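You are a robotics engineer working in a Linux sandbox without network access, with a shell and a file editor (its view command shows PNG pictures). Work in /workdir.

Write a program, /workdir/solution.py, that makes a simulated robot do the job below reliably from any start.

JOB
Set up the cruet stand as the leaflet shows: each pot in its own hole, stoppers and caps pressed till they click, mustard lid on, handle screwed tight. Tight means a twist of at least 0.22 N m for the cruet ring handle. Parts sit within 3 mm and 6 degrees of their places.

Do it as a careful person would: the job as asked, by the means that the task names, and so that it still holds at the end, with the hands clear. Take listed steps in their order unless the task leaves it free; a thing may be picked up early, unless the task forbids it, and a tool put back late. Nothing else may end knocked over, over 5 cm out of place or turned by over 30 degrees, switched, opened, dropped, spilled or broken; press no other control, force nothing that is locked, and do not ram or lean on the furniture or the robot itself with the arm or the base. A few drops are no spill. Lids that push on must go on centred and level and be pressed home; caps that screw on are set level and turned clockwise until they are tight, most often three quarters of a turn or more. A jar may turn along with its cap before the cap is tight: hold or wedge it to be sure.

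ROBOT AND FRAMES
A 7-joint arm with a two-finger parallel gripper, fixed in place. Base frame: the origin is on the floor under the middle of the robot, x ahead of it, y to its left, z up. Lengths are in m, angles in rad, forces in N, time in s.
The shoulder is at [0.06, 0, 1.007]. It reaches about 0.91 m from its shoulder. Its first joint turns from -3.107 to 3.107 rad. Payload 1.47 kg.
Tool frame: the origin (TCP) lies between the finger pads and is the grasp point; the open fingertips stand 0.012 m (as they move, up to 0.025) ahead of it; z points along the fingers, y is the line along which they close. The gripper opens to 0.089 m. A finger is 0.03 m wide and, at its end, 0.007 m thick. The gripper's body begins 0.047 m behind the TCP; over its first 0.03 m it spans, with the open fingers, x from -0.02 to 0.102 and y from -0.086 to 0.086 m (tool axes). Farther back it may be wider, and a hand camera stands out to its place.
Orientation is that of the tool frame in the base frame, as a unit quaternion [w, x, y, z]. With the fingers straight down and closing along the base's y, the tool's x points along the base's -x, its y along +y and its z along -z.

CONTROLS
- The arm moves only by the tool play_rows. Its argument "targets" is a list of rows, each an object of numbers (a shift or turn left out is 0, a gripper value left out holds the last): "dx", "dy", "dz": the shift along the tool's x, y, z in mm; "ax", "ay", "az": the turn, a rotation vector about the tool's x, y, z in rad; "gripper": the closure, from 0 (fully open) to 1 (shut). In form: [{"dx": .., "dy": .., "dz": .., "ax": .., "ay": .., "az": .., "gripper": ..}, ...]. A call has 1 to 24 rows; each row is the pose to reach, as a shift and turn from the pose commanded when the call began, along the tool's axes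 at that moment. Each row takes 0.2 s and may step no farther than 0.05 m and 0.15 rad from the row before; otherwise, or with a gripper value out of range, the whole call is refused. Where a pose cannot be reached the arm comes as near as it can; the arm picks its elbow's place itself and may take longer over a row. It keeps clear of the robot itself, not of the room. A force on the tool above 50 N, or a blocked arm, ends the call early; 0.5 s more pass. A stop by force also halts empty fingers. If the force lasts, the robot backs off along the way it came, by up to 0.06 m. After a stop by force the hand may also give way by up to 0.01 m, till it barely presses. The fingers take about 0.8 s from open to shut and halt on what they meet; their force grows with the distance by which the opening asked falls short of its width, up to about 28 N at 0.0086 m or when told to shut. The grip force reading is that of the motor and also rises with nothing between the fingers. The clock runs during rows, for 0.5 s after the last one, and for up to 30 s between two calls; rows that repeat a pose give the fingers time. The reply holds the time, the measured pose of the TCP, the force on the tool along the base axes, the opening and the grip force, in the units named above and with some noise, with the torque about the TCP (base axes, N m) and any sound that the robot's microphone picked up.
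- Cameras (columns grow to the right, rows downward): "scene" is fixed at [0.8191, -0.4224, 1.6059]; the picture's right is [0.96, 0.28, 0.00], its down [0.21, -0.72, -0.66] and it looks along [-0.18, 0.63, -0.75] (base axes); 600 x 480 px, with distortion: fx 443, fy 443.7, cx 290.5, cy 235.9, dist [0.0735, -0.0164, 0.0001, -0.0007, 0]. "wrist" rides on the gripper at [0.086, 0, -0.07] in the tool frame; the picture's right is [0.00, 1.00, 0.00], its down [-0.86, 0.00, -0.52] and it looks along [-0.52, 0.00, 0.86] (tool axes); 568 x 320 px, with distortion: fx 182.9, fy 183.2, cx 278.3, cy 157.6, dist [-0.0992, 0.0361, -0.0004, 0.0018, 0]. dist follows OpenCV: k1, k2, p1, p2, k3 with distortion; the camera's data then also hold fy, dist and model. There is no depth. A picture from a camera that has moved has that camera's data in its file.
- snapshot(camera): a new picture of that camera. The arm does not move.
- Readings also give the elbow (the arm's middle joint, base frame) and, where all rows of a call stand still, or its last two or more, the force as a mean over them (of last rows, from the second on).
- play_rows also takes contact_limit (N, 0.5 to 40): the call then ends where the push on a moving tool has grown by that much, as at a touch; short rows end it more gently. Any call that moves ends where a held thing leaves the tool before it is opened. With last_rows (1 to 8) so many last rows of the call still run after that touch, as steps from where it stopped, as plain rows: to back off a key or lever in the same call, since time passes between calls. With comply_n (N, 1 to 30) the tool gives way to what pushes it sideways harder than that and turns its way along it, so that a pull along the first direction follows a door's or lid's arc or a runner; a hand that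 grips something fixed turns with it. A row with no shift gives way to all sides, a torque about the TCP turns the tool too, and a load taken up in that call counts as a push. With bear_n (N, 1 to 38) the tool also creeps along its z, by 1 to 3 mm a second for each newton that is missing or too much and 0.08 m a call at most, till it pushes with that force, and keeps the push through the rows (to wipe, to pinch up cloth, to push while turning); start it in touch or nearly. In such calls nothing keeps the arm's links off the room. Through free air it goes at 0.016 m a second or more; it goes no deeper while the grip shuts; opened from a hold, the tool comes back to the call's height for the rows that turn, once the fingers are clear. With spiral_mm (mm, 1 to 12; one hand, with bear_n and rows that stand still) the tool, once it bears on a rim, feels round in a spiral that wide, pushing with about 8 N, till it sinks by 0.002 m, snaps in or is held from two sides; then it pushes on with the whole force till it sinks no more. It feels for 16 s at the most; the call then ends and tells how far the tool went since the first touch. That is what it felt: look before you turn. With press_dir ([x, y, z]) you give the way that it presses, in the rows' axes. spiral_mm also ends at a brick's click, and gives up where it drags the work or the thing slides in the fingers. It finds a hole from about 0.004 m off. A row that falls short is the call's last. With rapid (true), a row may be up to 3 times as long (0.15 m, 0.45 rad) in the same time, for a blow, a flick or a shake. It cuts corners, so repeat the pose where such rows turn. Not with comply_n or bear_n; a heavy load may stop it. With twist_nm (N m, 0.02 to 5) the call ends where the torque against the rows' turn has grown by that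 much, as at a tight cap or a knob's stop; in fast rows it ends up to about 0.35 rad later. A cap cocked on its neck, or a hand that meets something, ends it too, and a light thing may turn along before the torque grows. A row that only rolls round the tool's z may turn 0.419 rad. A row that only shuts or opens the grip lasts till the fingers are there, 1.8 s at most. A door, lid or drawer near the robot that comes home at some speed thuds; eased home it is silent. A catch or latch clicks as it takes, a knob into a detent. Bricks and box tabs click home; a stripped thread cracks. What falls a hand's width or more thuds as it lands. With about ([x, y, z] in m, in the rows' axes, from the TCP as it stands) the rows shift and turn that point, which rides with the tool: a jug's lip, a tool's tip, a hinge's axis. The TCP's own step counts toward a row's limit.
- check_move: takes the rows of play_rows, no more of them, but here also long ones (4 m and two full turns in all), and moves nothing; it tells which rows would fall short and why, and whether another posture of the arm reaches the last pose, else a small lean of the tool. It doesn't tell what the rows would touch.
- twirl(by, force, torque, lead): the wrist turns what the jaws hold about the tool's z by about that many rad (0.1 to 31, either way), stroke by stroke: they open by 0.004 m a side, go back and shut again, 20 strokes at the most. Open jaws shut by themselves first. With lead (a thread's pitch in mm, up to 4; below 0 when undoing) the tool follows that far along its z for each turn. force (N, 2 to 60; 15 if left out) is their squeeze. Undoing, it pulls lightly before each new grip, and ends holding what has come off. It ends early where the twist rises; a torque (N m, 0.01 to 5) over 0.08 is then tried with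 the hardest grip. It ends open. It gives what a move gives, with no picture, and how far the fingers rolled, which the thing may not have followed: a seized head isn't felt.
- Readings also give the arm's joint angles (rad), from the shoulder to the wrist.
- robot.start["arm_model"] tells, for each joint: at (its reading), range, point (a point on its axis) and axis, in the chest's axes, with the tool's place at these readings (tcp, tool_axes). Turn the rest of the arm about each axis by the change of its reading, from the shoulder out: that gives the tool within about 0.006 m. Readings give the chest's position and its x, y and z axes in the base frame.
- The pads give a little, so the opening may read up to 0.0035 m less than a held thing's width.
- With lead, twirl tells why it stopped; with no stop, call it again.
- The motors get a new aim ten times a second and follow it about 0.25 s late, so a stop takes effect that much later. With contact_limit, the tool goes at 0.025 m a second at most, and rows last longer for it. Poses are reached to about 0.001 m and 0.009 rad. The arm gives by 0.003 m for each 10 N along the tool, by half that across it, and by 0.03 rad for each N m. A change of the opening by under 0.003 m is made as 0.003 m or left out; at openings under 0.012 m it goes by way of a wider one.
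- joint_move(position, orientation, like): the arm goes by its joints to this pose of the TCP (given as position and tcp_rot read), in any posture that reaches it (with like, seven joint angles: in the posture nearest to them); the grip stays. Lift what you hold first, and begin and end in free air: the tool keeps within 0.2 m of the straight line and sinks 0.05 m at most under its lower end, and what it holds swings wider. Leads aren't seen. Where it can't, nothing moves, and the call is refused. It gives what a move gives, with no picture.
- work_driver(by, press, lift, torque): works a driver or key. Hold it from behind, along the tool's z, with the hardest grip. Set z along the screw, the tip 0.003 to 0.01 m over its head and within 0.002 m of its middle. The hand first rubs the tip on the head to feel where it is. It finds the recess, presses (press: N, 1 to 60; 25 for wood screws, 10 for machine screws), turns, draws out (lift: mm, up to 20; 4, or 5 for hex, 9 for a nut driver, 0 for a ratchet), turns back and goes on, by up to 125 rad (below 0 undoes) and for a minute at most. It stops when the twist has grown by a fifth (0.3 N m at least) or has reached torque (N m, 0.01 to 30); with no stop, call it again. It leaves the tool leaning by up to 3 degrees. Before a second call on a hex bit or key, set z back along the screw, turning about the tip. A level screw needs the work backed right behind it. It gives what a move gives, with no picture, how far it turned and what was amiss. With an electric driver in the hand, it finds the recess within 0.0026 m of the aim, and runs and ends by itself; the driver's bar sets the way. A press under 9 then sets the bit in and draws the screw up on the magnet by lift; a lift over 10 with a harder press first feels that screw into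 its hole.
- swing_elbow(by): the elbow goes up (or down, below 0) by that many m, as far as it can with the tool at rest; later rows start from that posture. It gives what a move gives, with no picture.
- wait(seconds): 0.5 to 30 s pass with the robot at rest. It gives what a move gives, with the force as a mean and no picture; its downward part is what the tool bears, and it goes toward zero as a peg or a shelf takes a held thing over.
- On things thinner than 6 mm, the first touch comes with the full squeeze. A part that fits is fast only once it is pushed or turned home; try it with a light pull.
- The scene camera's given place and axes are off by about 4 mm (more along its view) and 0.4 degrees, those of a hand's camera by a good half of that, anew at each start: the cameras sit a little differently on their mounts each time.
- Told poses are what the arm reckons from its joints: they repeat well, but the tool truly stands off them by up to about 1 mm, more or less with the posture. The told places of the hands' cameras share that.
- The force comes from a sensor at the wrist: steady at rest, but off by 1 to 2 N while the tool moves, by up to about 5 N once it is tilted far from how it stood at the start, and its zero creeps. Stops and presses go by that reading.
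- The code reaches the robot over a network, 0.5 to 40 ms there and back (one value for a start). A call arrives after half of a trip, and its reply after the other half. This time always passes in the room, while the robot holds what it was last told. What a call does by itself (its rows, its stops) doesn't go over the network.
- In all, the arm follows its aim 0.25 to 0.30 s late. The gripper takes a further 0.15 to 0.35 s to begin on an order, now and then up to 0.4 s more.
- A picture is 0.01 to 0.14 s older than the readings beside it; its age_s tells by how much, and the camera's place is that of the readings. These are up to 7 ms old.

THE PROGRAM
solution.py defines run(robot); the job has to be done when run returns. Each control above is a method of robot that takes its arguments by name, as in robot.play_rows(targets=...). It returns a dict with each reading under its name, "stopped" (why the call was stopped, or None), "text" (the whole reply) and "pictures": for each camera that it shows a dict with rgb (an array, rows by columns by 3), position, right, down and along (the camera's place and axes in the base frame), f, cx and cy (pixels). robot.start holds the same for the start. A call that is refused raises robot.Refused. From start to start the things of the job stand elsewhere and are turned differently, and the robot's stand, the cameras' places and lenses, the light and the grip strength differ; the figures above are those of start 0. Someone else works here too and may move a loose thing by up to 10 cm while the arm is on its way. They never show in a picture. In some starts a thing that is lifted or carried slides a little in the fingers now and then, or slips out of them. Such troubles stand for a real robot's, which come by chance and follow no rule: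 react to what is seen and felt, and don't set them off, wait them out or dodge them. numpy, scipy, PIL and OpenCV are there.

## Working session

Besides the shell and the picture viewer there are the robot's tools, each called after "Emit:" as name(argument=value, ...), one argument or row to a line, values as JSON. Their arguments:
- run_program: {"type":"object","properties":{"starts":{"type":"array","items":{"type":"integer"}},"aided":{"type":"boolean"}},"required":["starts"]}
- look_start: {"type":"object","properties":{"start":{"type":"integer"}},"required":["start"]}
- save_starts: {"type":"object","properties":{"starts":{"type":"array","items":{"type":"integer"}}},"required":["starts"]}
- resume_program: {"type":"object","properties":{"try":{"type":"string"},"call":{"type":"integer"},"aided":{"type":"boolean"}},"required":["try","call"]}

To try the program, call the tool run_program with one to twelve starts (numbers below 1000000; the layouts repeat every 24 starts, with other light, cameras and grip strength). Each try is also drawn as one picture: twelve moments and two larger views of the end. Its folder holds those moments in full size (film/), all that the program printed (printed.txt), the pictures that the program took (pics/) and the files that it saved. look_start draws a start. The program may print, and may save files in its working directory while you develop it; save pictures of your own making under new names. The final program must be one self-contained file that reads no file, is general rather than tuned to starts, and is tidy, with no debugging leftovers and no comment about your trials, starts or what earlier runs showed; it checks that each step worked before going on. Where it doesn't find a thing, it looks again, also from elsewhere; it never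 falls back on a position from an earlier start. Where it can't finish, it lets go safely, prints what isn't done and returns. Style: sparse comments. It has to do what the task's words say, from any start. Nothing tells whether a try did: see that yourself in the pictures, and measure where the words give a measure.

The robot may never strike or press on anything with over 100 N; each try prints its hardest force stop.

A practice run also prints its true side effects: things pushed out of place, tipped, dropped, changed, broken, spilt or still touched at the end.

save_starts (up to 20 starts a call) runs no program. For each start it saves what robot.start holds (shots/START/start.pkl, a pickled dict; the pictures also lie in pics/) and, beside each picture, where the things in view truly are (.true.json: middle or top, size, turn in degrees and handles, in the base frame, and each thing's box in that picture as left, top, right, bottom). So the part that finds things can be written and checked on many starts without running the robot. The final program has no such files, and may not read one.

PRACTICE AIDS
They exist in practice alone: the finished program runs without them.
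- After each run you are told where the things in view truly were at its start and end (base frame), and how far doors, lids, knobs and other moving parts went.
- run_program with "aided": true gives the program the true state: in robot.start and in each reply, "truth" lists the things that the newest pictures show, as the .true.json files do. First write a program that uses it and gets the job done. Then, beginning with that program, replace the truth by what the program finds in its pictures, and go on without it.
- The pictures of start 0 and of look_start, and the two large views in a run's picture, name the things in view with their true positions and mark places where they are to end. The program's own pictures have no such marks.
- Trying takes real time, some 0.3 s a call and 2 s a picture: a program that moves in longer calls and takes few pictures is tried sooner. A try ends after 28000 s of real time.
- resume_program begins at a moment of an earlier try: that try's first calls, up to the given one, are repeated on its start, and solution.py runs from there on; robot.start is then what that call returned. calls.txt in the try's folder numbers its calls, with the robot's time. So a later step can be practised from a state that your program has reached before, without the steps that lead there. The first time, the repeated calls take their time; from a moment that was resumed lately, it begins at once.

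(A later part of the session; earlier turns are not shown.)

View /tmp/m.png

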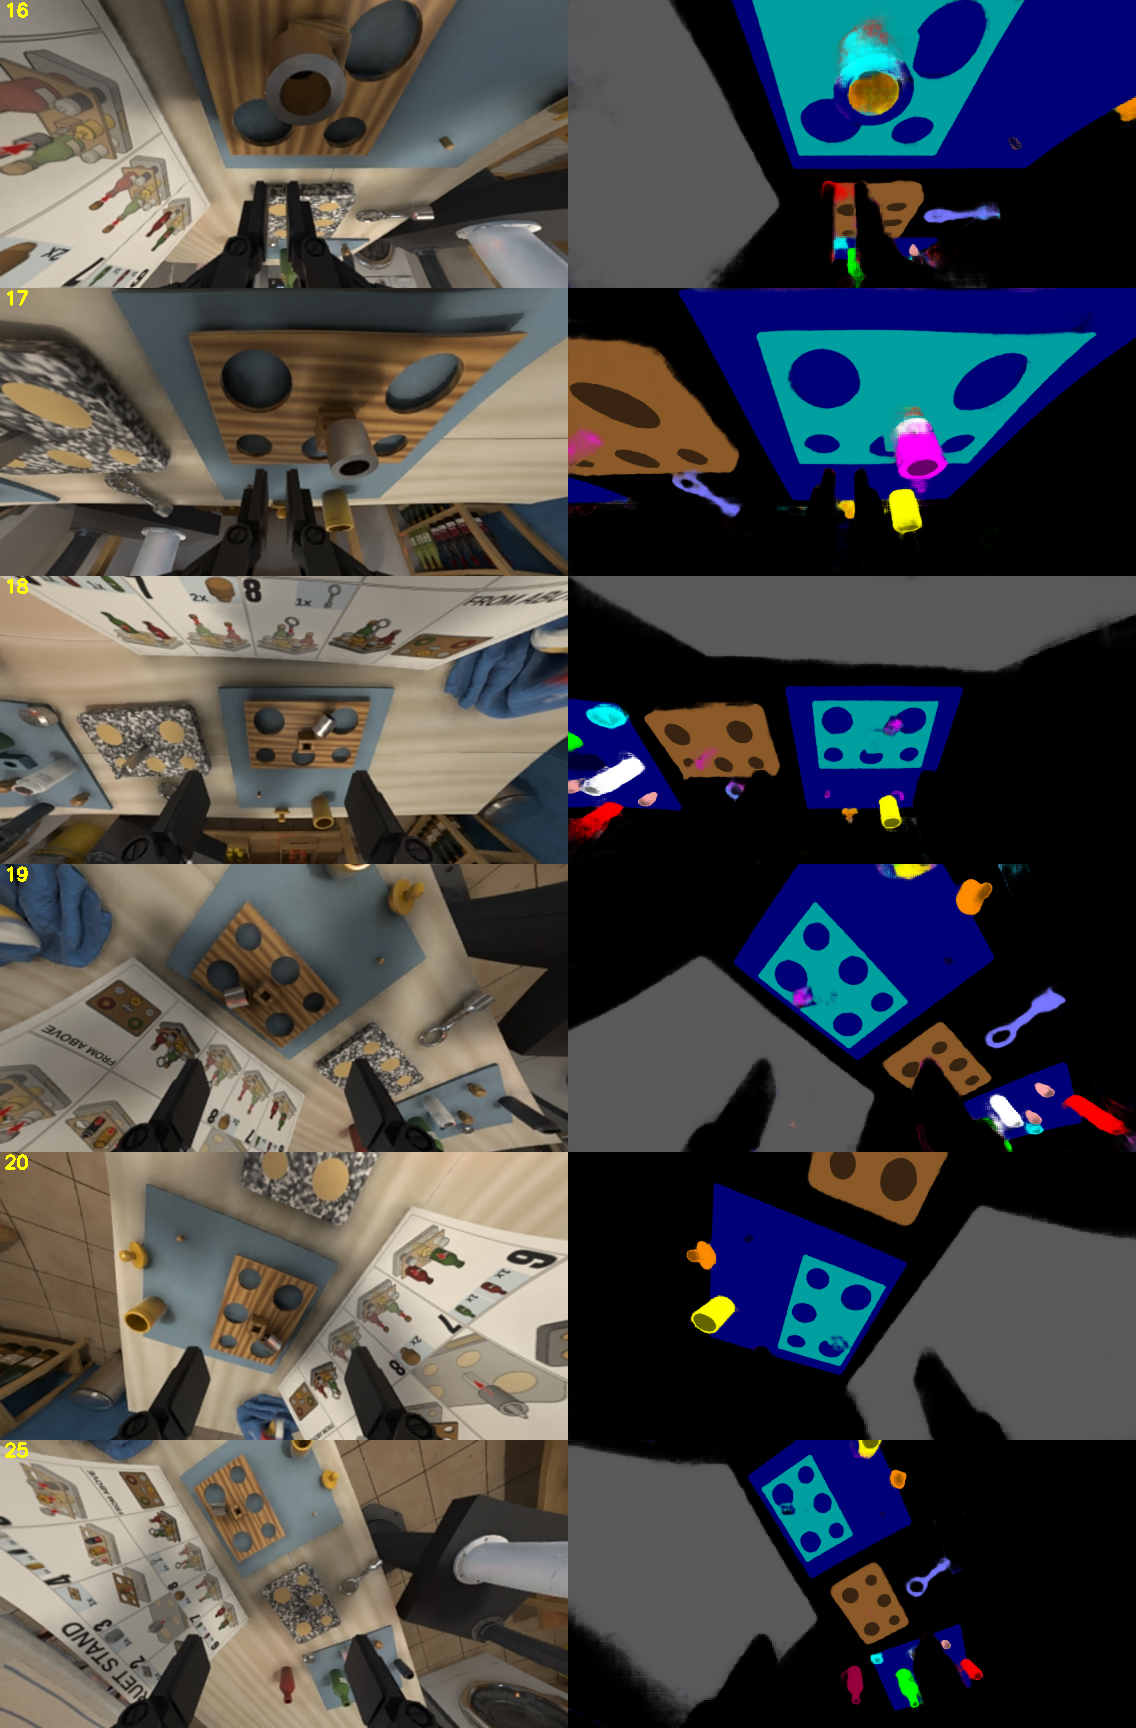

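```bash
cd /workdir/dev; cat train.py; cat e7.py
```

```text
import os,sys
os.environ['OPENBLAS_NUM_THREADS']='1'; os.environ['OMP_NUM_THREADS']='1'
import numpy as np,cv2,glob,pickle,time,multiprocessing as mp
from scipy.linalg.blas import sgemm
cv2.setNumThreads(0)
NC=15; CH=(32,48,64,80); F=np.float32
def shapes():
    L=[(3,3,12,CH[0]),(3,3,CH[0],CH[0])]
    for a,b in zip(CH,CH[1:]): L+=[(4*a,b),(3,3,b,b),(3,3,b,b)]
    for a,b in list(zip(CH,CH[1:]))[::-1]: L+=[(b,4*a),(3,3,a,a)]
    return L+[(3,3,CH[0],CH[0]),(CH[0],4*(NC+1))]
def views(flat):
    out=[];i=0
    for s in shapes():
        n=int(np.prod(s)); out.append((flat[i:i+n].reshape(s),flat[i+n:i+n+s[-1]])); i+=n+s[-1]
    return out
NP=sum(int(np.prod(s))+s[-1] for s in shapes())
def fold(x):
    n,h,w,c=x.shape; return x.reshape(n,h//2,2,w//2,2,c).transpose(0,1,3,2,4,5).reshape(n,h//2,w//2,4*c)
def unfold(x):
    n,h,w,c=x.shape; return x.reshape(n,h,w,2,2,c//4).transpose(0,1,3,2,4,5).reshape(n,2*h,2*w,c//4)
def padflat(x):
    n,h,w,c=x.shape; m=w+2; P=np.zeros((n*(h+1)*(w+1)+2*m,c),F); P[m:-m].reshape(n,h+1,w+1,c)[:,:h,:w]=x; return P
def shiftconv(P,W,shape,flip=False):
    n,h,w,_=shape; m=w+2; M=len(P)-2*m; out=np.empty((M,W.shape[2 if flip else 3]),F)
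    for k in range(9):
        i,j=divmod(k,3); o=((i-1)*(w+1)+j-1)*(-1 if flip else 1)+m
        sgemm(1.0,W[i,j].T,P[o:o+M].T,beta=float(k>0),c=out.T,overwrite_c=1,trans_a=flip)
    return out.reshape(n,h+1,w+1,-1)[:,:h,:w]
class Tape:
    def __init__(s,W,G): s.W,s.G,s.i,s.saved=W,G,0,[]
    def conv(s,x):
        w,b=s.W[s.i]; s.i+=1; P=padflat(x); y=shiftconv(P,w,x.shape)+b; np.maximum(y,0,out=y); s.saved.append((P,y)); return y
    def mix(s,x):
        w,b=s.W[s.i]; s.i+=1; s.saved.append(x); y=x.reshape(-1,x.shape[-1])@w; y+=b; return y.reshape(x.shape[:3]+(-1,))
    def bconv(s,g,need=True):
        s.i-=1; w,b=s.W[s.i]; gw,gb=s.G[s.i]; P,y=s.saved.pop(); D=padflat(g*(y>0)); wd=g.shape[2]; m=wd+2; M=len(P)-2*m; d=D[m:-m]
        gb+=np.ones(M,F)@d
        for k in range(9):
            i,j=divmod(k,3); o=(i-1)*(wd+1)+j-1+m; gw[i,j]+=P[o:o+M].T@d
        if need: return shiftconv(D,w,g.shape,True)
    def bmix(s,g):
        s.i-=1; w,b=s.W[s.i]; gw,gb=s.G[s.i]; x=s.saved.pop(); d=g.reshape(-1,g.shape[-1]); gw+=x.reshape(len(d),-1).T@d; gb+=np.ones(len(d),F)@d
        return (d@w.T).reshape(x.shape)
def step(W,G,x,lab,wt):
    """lab: (n,h/2,w/2,4,9) sub-pixel ids, wt: (n,h/2,w/2,4)"""
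    t=Tape(W,G); x=t.conv(t.conv(fold(x))); sk=[]
    for _ in range(3): sk.append(x); x=t.mix(fold(x)); x=x+t.conv(t.conv(x))
    while sk: x=unfold(t.mix(x))+sk.pop(); x=x+t.conv(x)
    y=t.mix(t.conv(x)); shp=y.shape; y=np.ascontiguousarray(y.reshape(-1,NC+1).T); lab=lab.reshape(-1,9); wt=wt.ravel(); N=len(wt)
    z=y[:NC]; z-=z.max(0); np.maximum(z,-40,out=z); np.exp(z,out=z); z/=z.sum(0); y[NC]=0.5+0.5*np.tanh(y[NC]/2)
    ar=np.arange(N); c=np.minimum(lab[:,4]&31,NC-1); loss=float(wt@-np.log(z[c,ar]+1e-7))
    mixed=np.nonzero((lab!=lab[:,4:5]).any(1)&(wt>0))[0]; pure=np.ones(N,F); pure[mixed]=0
    z[c,ar]-=pure; y[NC]-=pure*(lab[:,4]>=32)
    for k in range(9): l=lab[mixed,k]; z[l&31,mixed]-=1/9; y[NC,mixed]-=(l>=32)/9
    sq=float((y[:,mixed]**2).sum()); y*=wt; y[np.abs(y)<1e-9]=0
    g=t.bconv(t.bmix(np.ascontiguousarray(y.T).reshape(shp)))
    for _ in range(3): g=g+t.bconv(g); sk.append(g); g=t.bmix(fold(g))
    for _ in range(3): g=g+t.bconv(t.bconv(g)); g=unfold(t.bmix(g))+sk.pop()
    t.bconv(t.bconv(g),False)
    return np.array([loss,wt.sum(),sq,len(mixed)])
PICK=np.array([0,.3,.3,1.2,1.2,1.5,1,1.2,1.2,1.2,1.6,.9,.9,1.6,1.8])
BAL=np.array([0,.3,.3,1,1,2.2,1,1.6,1,1.3,1.4,.8,.8,1.7,1.5])
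def index(files):
    try: C=pickle.load(open('/workdir/nets/index.pkl','rb'))
    except OSError: C={}
    for f in files:
        key=(f,os.path.getmtime(f))
        if key not in C: ids=cv2.imread(f[:-4]+'.lab.png',0)[1::3,1::3]; C[key]=np.bincount(np.where(ids==255,0,ids&31).ravel(),minlength=NC)
    pickle.dump(C,open('/workdir/nets/index.pkl','wb')); N=np.array([C[f,os.path.getmtime(f)] for f in files]); P=np.minimum(N,2500)**.8*(N>40)
    return P/P.sum(0)
class D: stamp=None
def reload():
    stamp=os.path.getmtime('/workdir/nets/set.pkl')
    if stamp!=D.stamp: D.stamp=stamp; D.files,D.index,D.hard,D.hardp=pickle.load(open('/workdir/nets/set.pkl','rb'))
def prepare():
    files=sorted(f for f in glob.glob('/workdir/data/*.png') if not f.endswith('.lab.png') and os.path.exists(f[:-4]+'.lab.png')); P=index(files)
    P*=np.array([1+1.5*(int(f.split('/')[-1][:3]) in LYING) for f in files])[:,None]; P/=P.sum(0)
    H=pickle.load(open('/workdir/nets/hard.pkl','rb')); p=np.array([min(h[3],300)**.8*(2 if h[4]>4 else 1)*(.3 if max(h[4],h[5])<5 else 1) for h in H])
    pickle.dump((files,np.cumsum(P,0),[h[:3] for h in H],np.cumsum(p)/p.sum()),open('/workdir/nets/set.tmp','wb')); os.replace('/workdir/nets/set.tmp','/workdir/nets/set.pkl'); print(len(files),'pictures',len(H),'hard')
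LYING=(26,)
def crops(rng,CROP,per=4):
    h=(CROP-1)/2
    while True:
        focus=rng.choice(NC,p=BAL/BAL.sum()); f=D.files[np.searchsorted(D.index[:,focus],rng.random()*.999999)]; hard=rng.random()<.6
        if hard: f,hu,hv=D.hard[np.searchsorted(D.hardp,rng.random()*.999999)]
        im=cv2.imread(f); big=cv2.imread(f[:-4]+'.lab.png',0); ids=big[1::3,1::3]; H,Wd=ids.shape
        cls=np.where(ids==255,0,ids&31).astype(np.uint8); cnt=np.bincount(cls.ravel(),minlength=NC); pr=PICK*np.minimum(1,cnt/150)*(1+(cnt>900)*.6)+1e-6; pr[focus]+=1.5*pr.sum()
        for j in range(2 if hard else per):
            if hard and j==0: cu,cv=hu+rng.uniform(-25,25),hv+rng.uniform(-25,25)
            elif rng.random()<.8 and pr.max()>.01:
                v,u=np.nonzero(cls==rng.choice(NC,p=pr/pr.sum()))
                if not len(v): continue
                k=rng.integers(len(v)); cu,cv=u[k]+rng.uniform(-22,22),v[k]+rng.uniform(-22,22)
            else: cu,cv=rng.uniform(0,Wd),rng.uniform(0,H)
            if rng.random()<.35:
                sc=np.exp(rng.uniform(-.5,.25)); a=rng.uniform(0,6.3); M=sc*np.array([[np.cos(a),-np.sin(a)],[np.sin(a),np.cos(a)]]); o=np.array([cu,cv])-M@[h,h]
                x=cv2.warpAffine(im,np.c_[M,o],(CROP,CROP),flags=cv2.INTER_CUBIC|cv2.WARP_INVERSE_MAP,borderMode=cv2.BORDER_REFLECT)
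                l=cv2.warpAffine(big,np.c_[M,3*o+1-M@[1,1]],(3*CROP,3*CROP),flags=cv2.INTER_NEAREST|cv2.WARP_INVERSE_MAP,borderValue=255)
            else:
                u0,v0=int(np.clip(cu-h,0,Wd-CROP)),int(np.clip(cv-h,0,H-CROP)); x=im[v0:v0+CROP,u0:u0+CROP]; l=big[3*v0:3*(v0+CROP),3*u0:3*(u0+CROP)]
                if rng.random()<.5: x,l=x[:,::-1],l[:,::-1]
                if rng.random()<.6: k=rng.integers(4); x,l=np.rot90(x,k),np.rot90(l,k)
            x=np.ascontiguousarray(x).astype(F); l=np.ascontiguousarray(l)
            if rng.random()<.35: x=cv2.GaussianBlur(x,(0,0),rng.uniform(.3,.9))
            elif rng.random()<.15: x=np.maximum(x+(x-cv2.GaussianBlur(x,(0,0),1))*rng.uniform(0,.8),0)
            sat=np.exp(rng.normal(0,.12)); M=np.diag(np.exp(rng.normal(0,.05,3)+rng.normal(0,.035)*np.array([1,0,-1])+rng.normal(0,.17)))@(sat*np.eye(3)+(1-sat)/3)
            x=np.maximum(cv2.transform(x,M),0)
            if rng.random()<.25: x*=np.exp(cv2.resize((rng.normal(0,.15,(3,3,1))+rng.normal(0,.06,(3,3,1))*[1,0,-.7]).astype(F),(CROP,CROP),interpolation=cv2.INTER_CUBIC))
            x=128*(x/128)**F(np.exp(rng.normal(0,.09)))
            if rng.random()<.5: x+=rng.standard_normal((CROP,CROP,3 if rng.random()<.5 else 1),F)*F(rng.uniform(0,4))
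            x=np.sqrt(np.clip(x,0,255))/3-F(3.3)
            c=np.ascontiguousarray(l[1::3,1::3]); ign=cv2.dilate(l,np.ones((3,3),np.uint8))[1::3,1::3]==255
            p=np.where((c==255)|((c&31)<3),0,c).astype(np.uint8); k=np.ones((5,5),np.uint8); near=cv2.dilate(p,k)!=cv2.erode(p,k)
            wt=np.where(ign,0,np.where(near,4,np.where((p&31)>4,2,1))).astype(F)
            yield x,fold(l.reshape(CROP,3,CROP,3).transpose(0,2,1,3).reshape(1,CROP,CROP,9))[0],fold(wt[None,...,None])[0]
def work(me,nw,flat,grads,bar,steps,lr0,out):
    rng=np.random.default_rng(int(time.time())+me); reload(); srcs=[crops(rng,96),crops(rng,144)]; bufs=[[next(s) for _ in range(n)] for s,n in zip(srcs,(200,80))]
    W=views(flat); G=views(grads[me]); m=np.zeros(NP,F); v=np.zeros(NP,F); m2=np.zeros(NP,F); st=0; t0=time.time(); decay=np.zeros(NP,F)
    for w,b in views(decay): w[:]=0.03
    for it in range(1,steps+1):
        grads[me]=0
        if it%200==0: reload()
        for j in range(8//nw):
            B=[]; big=int(j%4==3); src,buf=srcs[big],bufs[big]
            for _ in range(2-big): k=rng.integers(len(buf)); B.append(buf[k]); buf[k]=next(src)
            st=st+step(W,G,*map(np.stack,zip(*B)))
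        bar.wait(); g=grads.sum(0)/F(16*96*96); bar.wait()
        n=np.sqrt(g@g); ref=n if it==1 else .98*ref+.02*min(n,3*ref); g*=F(min(1,2*ref/n))
        m+=F(.1)*(g-m); v+=F(.01)*(g*g-v); lr=lr0*min(1,it/200)*min(1,(1.005-it/steps)/.6)
        upd=(m/F(1-.9**it))/(np.sqrt(v/F(1-.99**it))+F(1e-8)); m2+=F(.05)*(g-m2)
        for (u,_),(n_,_) in list(zip(views(upd),views(F(.95)*m2+F(.05)*g)))[:-1]:
            X=n_.reshape(-1,n_.shape[-1]); tr=X.shape[0]>X.shape[1]; X=X.T if tr else X; X=X/(np.linalg.norm(X)+F(1e-12))
            for _ in range(5): A=X@X.T; X=F(3.4445)*X+(F(-4.775)*A+F(2.0315)*(A@A))@X
            u[:]=((X.T if tr else X)*F(.25*np.sqrt(X.shape[1]))).reshape(u.shape)
        flat-=F(lr)*(upd+decay*flat)
        if me==0 and (it%1000==0 or it==steps):
            print(it,'loss %.4f edge %.4f'%(st[0]/st[1],st[2]/st[3]),'%.0fs'%(time.time()-t0),flush=True); st=0
            pickle.dump([(w.copy(),b.copy()) for w,b in W],open(out+'.tmp','wb')); os.replace(out+'.tmp',out)
if __name__=='__main__' and len(sys.argv)==1: prepare()
elif __name__=='__main__':
    out,steps,lr0,nw=sys.argv[1],int(sys.argv[2]),float(sys.argv[3]),int(sys.argv[4]); rng=np.random.default_rng(0)
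    flat=np.zeros(NP,F)
    for k,(w,b) in enumerate(views(flat)): w[:]=rng.normal(0,np.sqrt((1.3 if w.ndim==4 else .6)/np.prod(w.shape[:-1])),w.shape)
    if len(sys.argv)>5:
        for k,((w,b),(w0,b0)) in enumerate(zip(views(flat),pickle.load(open(sys.argv[5],'rb')))):
            gi,go=(4 if k in(2,5,8) else 1),(4 if k in(11,13,15) else 1); sh=lambda a:a.reshape(-1,gi,a.shape[-2]//gi,go,a.shape[-1]//go); A,A0=sh(w),sh(w0)
            A*=.5; A[...,:A0.shape[-1]]=0; A[:,:,:A0.shape[2],:,:A0.shape[-1]]=A0; b.reshape(go,-1)[:,:A0.shape[-1]]=b0.reshape(go,-1)
    print(NP,'params',flush=True)
    grads=np.frombuffer(mp.RawArray('f',nw*NP),F).reshape(nw,NP); bar=mp.Barrier(nw)
    P=[mp.Process(target=work,args=(i,nw,flat,grads,bar,steps,lr0,out)) for i in range(nw)]
    [p.start() for p in P]; [p.join() for p in P]
# practice only: lays parts down in unusual ways and takes pictures of them
from p8_job import *
import devlog
TILTS={'mustard':(90,90,90,180),'salt':(90,),'pepper':(90,),'sleeve':(90,),'cap':(90,180,180),'lid':(90,130,150),'stopper':(90,105),'oil':(90,),'vinegar':(90,)}
def upset(job,part,tilt,rng):
    P,arm=job.planner,job.arm; views=job.eyes.examine(part); picks=P.stances(part,alike(part.kind,part.T)); P.visited=np.vstack([P.visited,part.skin(50)])
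    spots=list(P.rests(part,(tilt,)))[:4]; rng.shuffle(spots)
    for drop in (3*MM,12*MM):
        for options in spots:
            for k in rng.permutation(len(options)):
                ways=P.leg(picks,P.stances(part,shifted(options[k],UP*drop)),14)[1]
                if ways:
                    job.pick(part,ways[0],views); job.set_down(shifted(options[k],UP*(drop-3*MM))); part.T=shifted(part.T,-UP*(drop-3*MM)); return True
def scramble(job,kinds,shots):
    rng=np.random.default_rng(); eyes=job.eyes
    for kind in kinds:
        c=eyes.named(kind)
        if not c: continue
        part=c[rng.integers(len(c))]; tilt=rng.choice(TILTS[kind]); log('=========','upset',kind,tilt)
        try:
            if abs(angle_between(part.axis,UP)/DEG-tilt)>30:
                if not upset(job,part,tilt,rng) and tilt>90 and upset(job,part,90,rng): upset(job,part,tilt,rng)
            views=[]
            if rng.random()<.6: eyes.open_wide()
            for _ in range(shots+3*(kind=='mustard' and shots>0)): views.append(eyes.glance(part.middle+rng.normal(0,.025,3)*[1,1,0],rng.uniform(.14,.36),views[-3:],part))
        except MISHAPS as why:
            log('trouble',why); job.get_clear()
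            with contextlib.suppress(*MISHAPS):
                if job.arm.held: job.set_down()
def run(robot):
    job=Job(robot); dev_start(job); devlog.LIMITS[:]=[30,1100]; rng=np.random.default_rng()
    try:
        job.persist(job.eyes.survey,3)
        scramble(job,['mustard','pepper','lid','cap','sleeve','salt','stopper','cap','mustard'],4)
        for turn in (rng.uniform(0,15),rng.uniform(-15,0)): job.eyes.sweep(turn)
    except (devlog.Abort,*MISHAPS) as why: print('stopped',why)
    finally: dev_end(job)
```

```bash
cd /workdir/dev; cat mk3.py; cat mine.py; cat p4_view.py; ls ../data | head; ls ../data | wc -l; df -h /workdir | tail -1
```

```text
# labels for full runs: mk3.py NET MODE RUN...   (MODE 0: priors only for held parts, 1: refit them by the net)
from label import *
from p5_fit import *
from mk2 import oriented,useful
import glob,sys,time,shutil,os
net=Segmenter(pickle.load(open(sys.argv[1],'rb'))); MODE=int(sys.argv[2]); BIG=('rack','rails','leaflet')
def build(S):
    inst=[]
    for i,s in enumerate(S):
        s['heldrec']=None; recs=[(NAMES[t['name']],t) for t in s['truth'] if t['name'] in NAMES]
        if s['held']:
            c=[t for k,t in recs if k==s['held']]; m=Thing(s['held'],s['T']@s['hold']).middle
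            if c and min(norm(m-t['centre']) for t in c)<.03: s['heldrec']=min(c,key=lambda t:norm(m-t['centre']))
        for k,t in recs:
            if t is s['heldrec']: continue
            for e in inst[::-1]:
                if e['k']==k and np.abs(np.subtract(e['t']['centre'],t['centre'])).max()<(.0011 if k in BIG else .0005) and abs(e['t']['tilt']-t['tilt'])<2 and (k in TURNED or abs((e['t']['yaw']-t['yaw']+180)%360-180)<(1.5 if k in BIG else .5)): e['seen'].append(i); break
            else: inst.append(dict(k=k,t=t,seen=[i]))
    for e in inst:
        t=e['t']; e['th'],e['ok']=truth_thing(e['k'],t); e['T0']=e['th'].T; e['idx']=[]
    for i,s in enumerate(S):
        s['here'],s['maybe']=[],[]
        for k in {e['k'] for e in inst}:
            n=(2 if k in('cap','stopper') else 1)-(s['held']==k); C=[e for e in inst if e['k']==k]; gap=lambda e:min(abs(j-i) for j in e['seen'])
            far=lambda e,L:all(norm(np.subtract(e['t']['centre'],o['t']['centre']))>.012 for o in L)
            here=[e for e in C if i in e['seen']]
            for e in sorted(C,key=gap):
                if len(here)>=n or not far(e,here): continue
                same=[j for o in C if not far(o,[e]) for j in o['seen']]; a,b=min(same),max(same)
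                rivals=[o for o in C if far(o,[e]+here) and any((b<j if i>b else j<a) for j in o['seen'])]
                if a<=i<=b or (not rivals or k in BIG) and not any(S[j]['held']==k for j in range(min(i,b),max(i,a))): here.append(e)
            if len(here)<n:
                for side in(-1,1):
                    L=sorted([e for e in C if far(e,here) and any((j-i)*side>0 for j in e['seen'])],key=lambda e:min(abs(j-i) for j in e['seen'] if (j-i)*side>0))
                    s['maybe']+=L[:n-len(here)]
            s['here']+=here
            for e in here: e['idx'].append(i)
    return inst
def ghost(th): return (Thing('blob',frame(p=th.middle)),KINDS[th.kind].bound+.003) if KINDS[th.kind].bound<.1 else (th,.006)
for r in sys.argv[3:]:
    S=pickle.load(open(r+'/shots.pkl','rb')); name=r.split('/')[-1]; t0=time.time(); mount=S[-1]['mount'].copy()
    V=[View(s,net(s['rgb'][:ROWS]),s['T'],s['width'],mount) for s in S]; I=build(S)
    for v in V if os.environ.get('POOL') else ():
        for fam in (('mustard','lid'),('salt','pepper','cap','sleeve','handle')):
            m=np.minimum(sum(v.maps[k].astype(int) for k in fam),255).astype(np.uint8); v.maps.update({k:m for k in fam})
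    for s,v in zip(S,V): v.carried=[Thing(s['held'],s['T']@s['hold'])] if s['held'] else []
    oth=lambda e:[o['th'] for o in S[e['seen'][len(e['seen'])//2]]['here'] if o['k']!=e['k']]
    def edges(e,n=8):
        lee=([4e-4,4e-4,2e-4,.002,.002,.006] if e['k']!='leaflet' else [1e-3]*3+[.01]*3) if e['ok'] and e['k']!='handle' else [4e-4]*3+([.03]*3 if 3<e['t']['tilt']<88 else [.01]*3)
        E=Edges(e['th'],useful(e['th'],V,e['seen'],n*(2 if e['k'] in('foot','gallery') else 1)),oth(e),np.array(lee),most=60); E.anchor=e['T0']; return E
    def some(L): return [E for E in (edges(e) for e in L if useful(e['th'],V,e['seen'],1)) if len(E.own)]
    for sc in ((6,4,3),(2,1.5,1.2)): fit(some([e for e in I if e['ok'] and e['k']!='leaflet' and len(e['seen'])>4]),sc,mount)
    msg=[]
    for e in I:
        if not e['ok']:
            k=e['th'].kind; views=useful(e['th'],V,e['seen'],8); H=oriented(k,e['t'])
            if e['t']['tilt']<=2 and k!='gallery': e['th']=truth_thing(k,dict(e['t'],tilt=0))[0]; e['T0']=e['th'].T; e['ok']=True; continue
            if not H or not views: msg.append(f'NONE {k}'); continue
            P=Patch(H[0],views,oth(e),40); sc=np.array([P.agreement(h) for h in H]); b=H[sc.argmax()]
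            e['th']=b; e['T0']=b.T; e['ok']=sc.max()>.45 or e['t']['tilt']>85 and len(H)<3; msg.append('%s/%d %.2f'%(k,e['t']['tilt'],sc.max()))
    Es=some([e for e in I if e['ok'] and (MODE or len(e['seen'])>4)])
    for j in range(0,len(Es),20): fit(Es[j:j+20],(3,2,1.5,1.2))
    med=np.median(np.abs(np.concatenate([E.miss for E in Es]))); holds=[]
    for i,(s,v) in enumerate(zip(S,V)):
        v.told=v.T; v.mount=np.eye(4); ths=[e['th'] for e in s['here'] if e['ok']]
        Es=[E for E in (Edges(Thing(t.kind,t.T),[v],[o for o in ths if o is not t],np.full(6,1e-6),most=40) for t in ths if t.kind!='leaflet' and v.project(t.skin(12))[1].any()) if len(E.own)]
        if Es: fit(Es,(3,2,1.5,1.2),v.mount,slack=[5e-4]*3+[.0015]*3)
        s['tool']=v.T@inv(mount)@inv(camera_pose(s))@s['T']; s['cam']=v.T
        if s['heldrec']:
            p=apply(inv(s['tool']),np.array(s['heldrec']['centre'])); h=Thing(s['held'],s['hold'])
            if s['held']=='gallery': p=p+h.T[:3,1]*MM
            a=(s['tool']@s['hold'])[2,2]; s['good']=abs(np.degrees(np.arccos(np.clip(a,-1,1)))-s['heldrec']['tilt'])<2.5 or s['held']=='sleeve' and abs(np.degrees(np.arccos(np.clip(-a,-1,1)))-s['heldrec']['tilt'])<2.5
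            if holds and holds[-1]['idx'][-1]==i-1 and holds[-1]['k']==s['held'] and norm(holds[-1]["p"][-1]-p)<.0028: holds[-1]['idx'].append(i); holds[-1]['p'].append(p)
            else: holds.append(dict(k=s['held'],idx=[i],p=[p]))
    ys=[np.mean(h['p'],0)[1] for h in holds if h['k']!='gallery']; y0=np.median(ys) if ys else 0
    for h in holds:
        T=S[h['idx'][0]]['hold']; p=np.mean(h['p'],0); p[1]=y0+(p[1]-y0)*(h['k']=='gallery'); h['T']=shifted(T,p-Thing(h['k'],T).middle)
        if MODE:
            views=[]
            for i in h['idx']: w=View(S[i],V[i].maps,np.eye(4),S[i]['width'],np.eye(4)); w.told=inv(S[i]['tool'])@S[i]['cam']; views.append(w)
            th=refine(Thing(h['k'],h['T']),views,[],np.array([6e-4,4e-4,6e-4,.005,.015,.005])); h['moved']=(th.middle-p)/MM; h['T']=th.T
        for i in h['idx']: S[i]['inhand']=h['T']
    print(name,len(S),np.round(mount[:3,3]*1e3,1),np.round(rotvec(mount[:3,:3])*1e3,1),'med %.2f y0 %.1f sd %.1f'%(med,y0/MM,np.std(ys)/MM),*msg,flush=True)
    for i,(s,v) in enumerate(zip(S,V)):
        L=[(e['th'],0) if e['ok'] else ghost(e['th']) for e in s['here']]+[ghost(e['th']) for e in s['maybe']]
        L+=[(Thing(k,T),.03 if k=='leaflet' else .005) for k,T,_ in S[-1]['things'] if k in BIG and not any(e['k']==k for e in s['here'])]
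        if 'inhand' in s: th=Thing(s['held'],s['tool']@s['inhand']); L.append((th,0) if s['good'] else (th,.006))
        elif s['held']: L.append((Thing(s['held'],s['T']@s['hold']),.005))
        f=f'../data/{name}_{i:03d}'; cv2.imwrite(f+'.png',s['rgb'][:ROWS]); cv2.imwrite(f+'.lab.png',render(v,L,s['rgb']))
    pickle.dump(dict(mount=mount,holds=holds,tools=[s['tool'] for s in S],cams=[s['cam'] for s in S],I=[dict(k=e['k'],T=e['th'].T,t=e['t'],idx=e['idx'],ok=e['ok']) for e in I]),open(r+'/fitted.pkl','wb')); print(' %.0fs'%(time.time()-t0),flush=True)
# mine.py NET [GLOB]: where the net is wrong -> nets/hard.pkl
import os,sys
os.environ['OPENBLAS_NUM_THREADS']='1'
from p4_view import *
import glob,multiprocessing as mp
cv2.setNumThreads(0)
net=Segmenter(pickle.load(open(sys.argv[1],'rb')))
def one(f):
    im=cv2.imread(f); ids=cv2.imread(f[:-4]+'.lab.png',0)[1::3,1::3]; m=net(im)
    S=np.stack([m[c] for c in CLASSES[:-1]]).astype(np.int16); S=np.concatenate([255-S.sum(0,keepdims=True),S]); pred=S.argmax(0).astype(np.uint8)
    lab=np.where(ids==255,255,ids&31).astype(np.uint8); k=np.ones((3,3),np.uint8); inner=(cv2.dilate(lab,k)==cv2.erode(lab,k))&(lab!=255)
    C=np.bincount(lab[inner].astype(int)*15+pred[inner],minlength=225).reshape(15,15)
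    bad=inner&(pred!=lab)&((pred>2)|(lab>2)); n,cc,st,cen=cv2.connectedComponentsWithStats(bad.astype(np.uint8)); out=[]
    for i in range(1,n):
        if st[i,4]>=12:
            w=cc==i; out.append((f,*cen[i],st[i,4],np.bincount(lab[w]).argmax(),np.bincount(pred[w]).argmax()))
    return C,out
if __name__=='__main__':
    files=sorted(f for f in glob.glob('/workdir/data/'+(sys.argv[2] if len(sys.argv)>2 else '*')+'.png') if not f.endswith('.lab.png') and os.path.exists(f[:-4]+'.lab.png'))
    with mp.Pool(2) as P: R=P.map(one,files,20)
    C=sum(r[0] for r in R); H=[h for r in R for h in r[1]]; pickle.dump(H,open('/workdir/nets/hard.pkl' if len(sys.argv)<3 else '/tmp/hard.pkl','wb')); N=('bg',)+CLASSES[:-1]
    print(len(files),'pictures',len(H),'blobs')
    for i in range(3,15):
        print('%8s recall %.3f prec %.3f'%(N[i],C[i,i]/C[i].sum(),C[i,i]/C[:,i].sum()),'| taken for',*['%s %.3f'%(N[j],C[i,j]/C[i].sum()) for j in np.argsort(-C[i])[1:4]],'| false',*['%s %.3f'%(N[j],C[j,i]/C[:,i].sum()) for j in np.argsort(-C[:,i])[1:3]])
from p3_arm import *  # DEV


# ---------------------------------------------------------------- pictures

ROWS = 288  # below this row the wrist camera sees only the palm


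def fold(x):
    h, w, c = x.shape
    return x.reshape(h // 2, 2, w // 2, 2, c).transpose(0, 2, 1, 3, 4).reshape(h // 2, w // 2, 4 * c)


def unfold(x):
    h, w, c = x.shape
    return x.reshape(h, w, 2, 2, c // 4).transpose(0, 2, 1, 3, 4).reshape(2 * h, 2 * w, c // 4)


class Segmenter:
    """A small U-Net that gives, for each pixel, the share that each class covers."""

    def __init__(self, weights=None):
        if weights is None and 'WEIGHTS' not in globals():  # DEV
            weights = dev_weights()  # DEV
        if weights is None:
            stored = np.load(io.BytesIO(base64.b85decode(WEIGHTS)))
            weights = [(stored[f'w{i}'] * stored[f's{i}'], stored[f'b{i}']) for i in range(len(stored) // 3)]
        self.weights = weights

    def __call__(self, rgb):
        layers = iter(self.weights)

        def mix(x):
            w, b = next(layers)
            return x @ w + b

        def conv(x):
            (w, b), (rows, cols, _), padded = next(layers), x.shape, np.pad(x, ((1, 1), (1, 1), (0, 0)))
            return np.maximum(b + sum(padded[i:i + rows, j:j + cols] @ w[i, j] for i in range(3) for j in range(3)), 0)

        cols = rgb.shape[1]
        x = np.pad(rgb, ((0, 0), (0, -cols % 16), (0, 0)), 'edge').astype(np.float32)
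        x = conv(conv(fold(np.sqrt(x) / 3 - 3.3)))
        skips = []
        for _ in range(3):
            skips.append(x)
            x = mix(fold(x))
            x = x + conv(conv(x))
        while skips:
            x = unfold(mix(x)) + skips.pop()
            x = x + conv(x)
        x = unfold(mix(conv(x)))[:, :cols]
        shares = np.exp(x[..., :-1] - x[..., :-1].max(-1, keepdims=True))
        shares = np.dstack([shares[..., 1:] / shares.sum(-1, keepdims=True), 0.5 + 0.5 * np.tanh(x[..., -1] / 2)])
        return dict(zip(CLASSES, np.ascontiguousarray(np.moveaxis(np.round(255 * shares).astype(np.uint8), -1, 0))))


def camera_pose(picture):
    return frame(rot(rotvec(np.array([picture['right'], picture['down'], picture['along']]).T)), picture['position'])


class View:
    """A wrist picture, segmented, with the camera's place."""

    def __init__(self, picture, maps, tool, width, mount):
        self.told = camera_pose(picture)
        self.lens = np.array([[picture['f'], 0, picture['cx']], [0, picture['fy'], picture['cy']], [0, 0, 1]])
        self.dist, self.size = np.array(picture['dist'], float), (ROWS, picture['rgb'].shape[1])
        self.maps, self.tool, self.width, self.mount = maps, tool, width, mount
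        self.outlines, self.carried = {}, []

    @property
    def T(self):
        return self.told @ self.mount

    def project(self, points):
        """Pixels of the points, and which of them lie in the picture."""
        p = apply(inv(self.T), points)
        z = np.maximum(p[..., 2], 0.4 * norm(p))
        x, y = p[..., 0] / z, p[..., 1] / z
        (k1, k2, p1, p2, k3), r2 = self.dist, x * x + y * y
        scale = 1 + r2 * (k1 + r2 * (k2 + r2 * k3)) + 2 * (p1 * y + p2 * x)
        uv = np.stack([x * scale + p2 * r2, y * scale + p1 * r2], -1) * self.lens.diagonal()[:2] + self.lens[:2, 2]
        return uv, (z == p[..., 2]) & (uv >= 0).all(-1) & (uv <= np.array(self.size[::-1]) - 1).all(-1)

    def rays(self, uv):
        """Directions of the pixels in the camera's frame."""
        if not len(uv):
            return np.zeros((0, 3))
        xy = cv2.undistortPointsIter(uv[:, None].astype(float), self.lens, self.dist, None, None, (1, 20, 0))[:, 0]
        return unit(np.c_[xy, np.ones(len(xy))])

    @cached_property
    def open(self):
        """The pixels that the fingers leave free."""
        mask = np.ones(self.size, np.uint8)
        w, t = self.width / 2 / MM, tip_depth(self.width) / MM
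        slabs = (((15.5, w, w + 7.5, t + 0.5), (15.5, w, w + 7.5, t - 39)),
                 ((11, w + 6, w + 14, t - 7), (11, w + 4, w + 16, t - 38)),
                 ((14, w + 2, w + 19, t - 38), (14, w + 2, w + 23, t - 55)),
                 ((13, w + 6, w + 25, t - 48), (13, 30, max(w + 38, 62), -58)),
                 ((14, w + 2, w + 16, t - 44), (14, 8, 32, -55)))
        for slab, side in itertools.product(slabs, (-1, 1)):
            corners = [(s * x, side * y, z) for x, y0, y1, z in slab for s in (-1, 1) for y in (y0, y1)]
            uv = self.project(apply(self.tool, np.array(corners) * MM))[0]
            cv2.fillConvexPoly(mask, cv2.convexHull(np.round(uv).astype(np.int32)), 0)
        return cv2.erode(mask, np.ones((3, 3))).astype(bool)

    def share(self, name, uv, inside=True):
        """The class's share at the pixels, and which of them can be seen."""
        u, v = np.moveaxis(np.clip(np.round(uv).astype(int), 0, np.array(self.size[::-1]) - 1), -1, 0)
        return self.maps[name][v, u] / 255, inside & self.open[v, u]

    def outline(self, name):
        """Rays through the class's borders, to a fraction of a pixel, and how sharp the border is there."""
        if name not in self.outlines:
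            m = self.maps[name].astype(np.float32) / 255 - 0.5
            points, sharpness = [], []
            for step in ((0, 1), (1, 0)):
                a, b = m[:m.shape[0] - step[0], :m.shape[1] - step[1]], m[step[0]:, step[1]:]
                v, u = np.nonzero((a * b < 0) & self.open[step[0]:, step[1]:])
                a, b = a[v, u], b[v, u]
                points.append(np.c_[u, v] + (a / (a - b))[:, None] * step[::-1])
                sharpness.append(np.abs(a - b))
            self.outlines[name] = self.rays(np.vstack(points)), np.concatenate(sharpness)
        return self.outlines[name]
011_start15_000.lab.png
011_start15_000.png
011_start15_001.lab.png
011_start15_001.png
011_start15_002.lab.png
011_start15_002.png
011_start15_003.lab.png
011_start15_003.png
011_start15_004.lab.png
011_start15_004.png
17502
/dev/vda        252G   18G   64G  22% /
```

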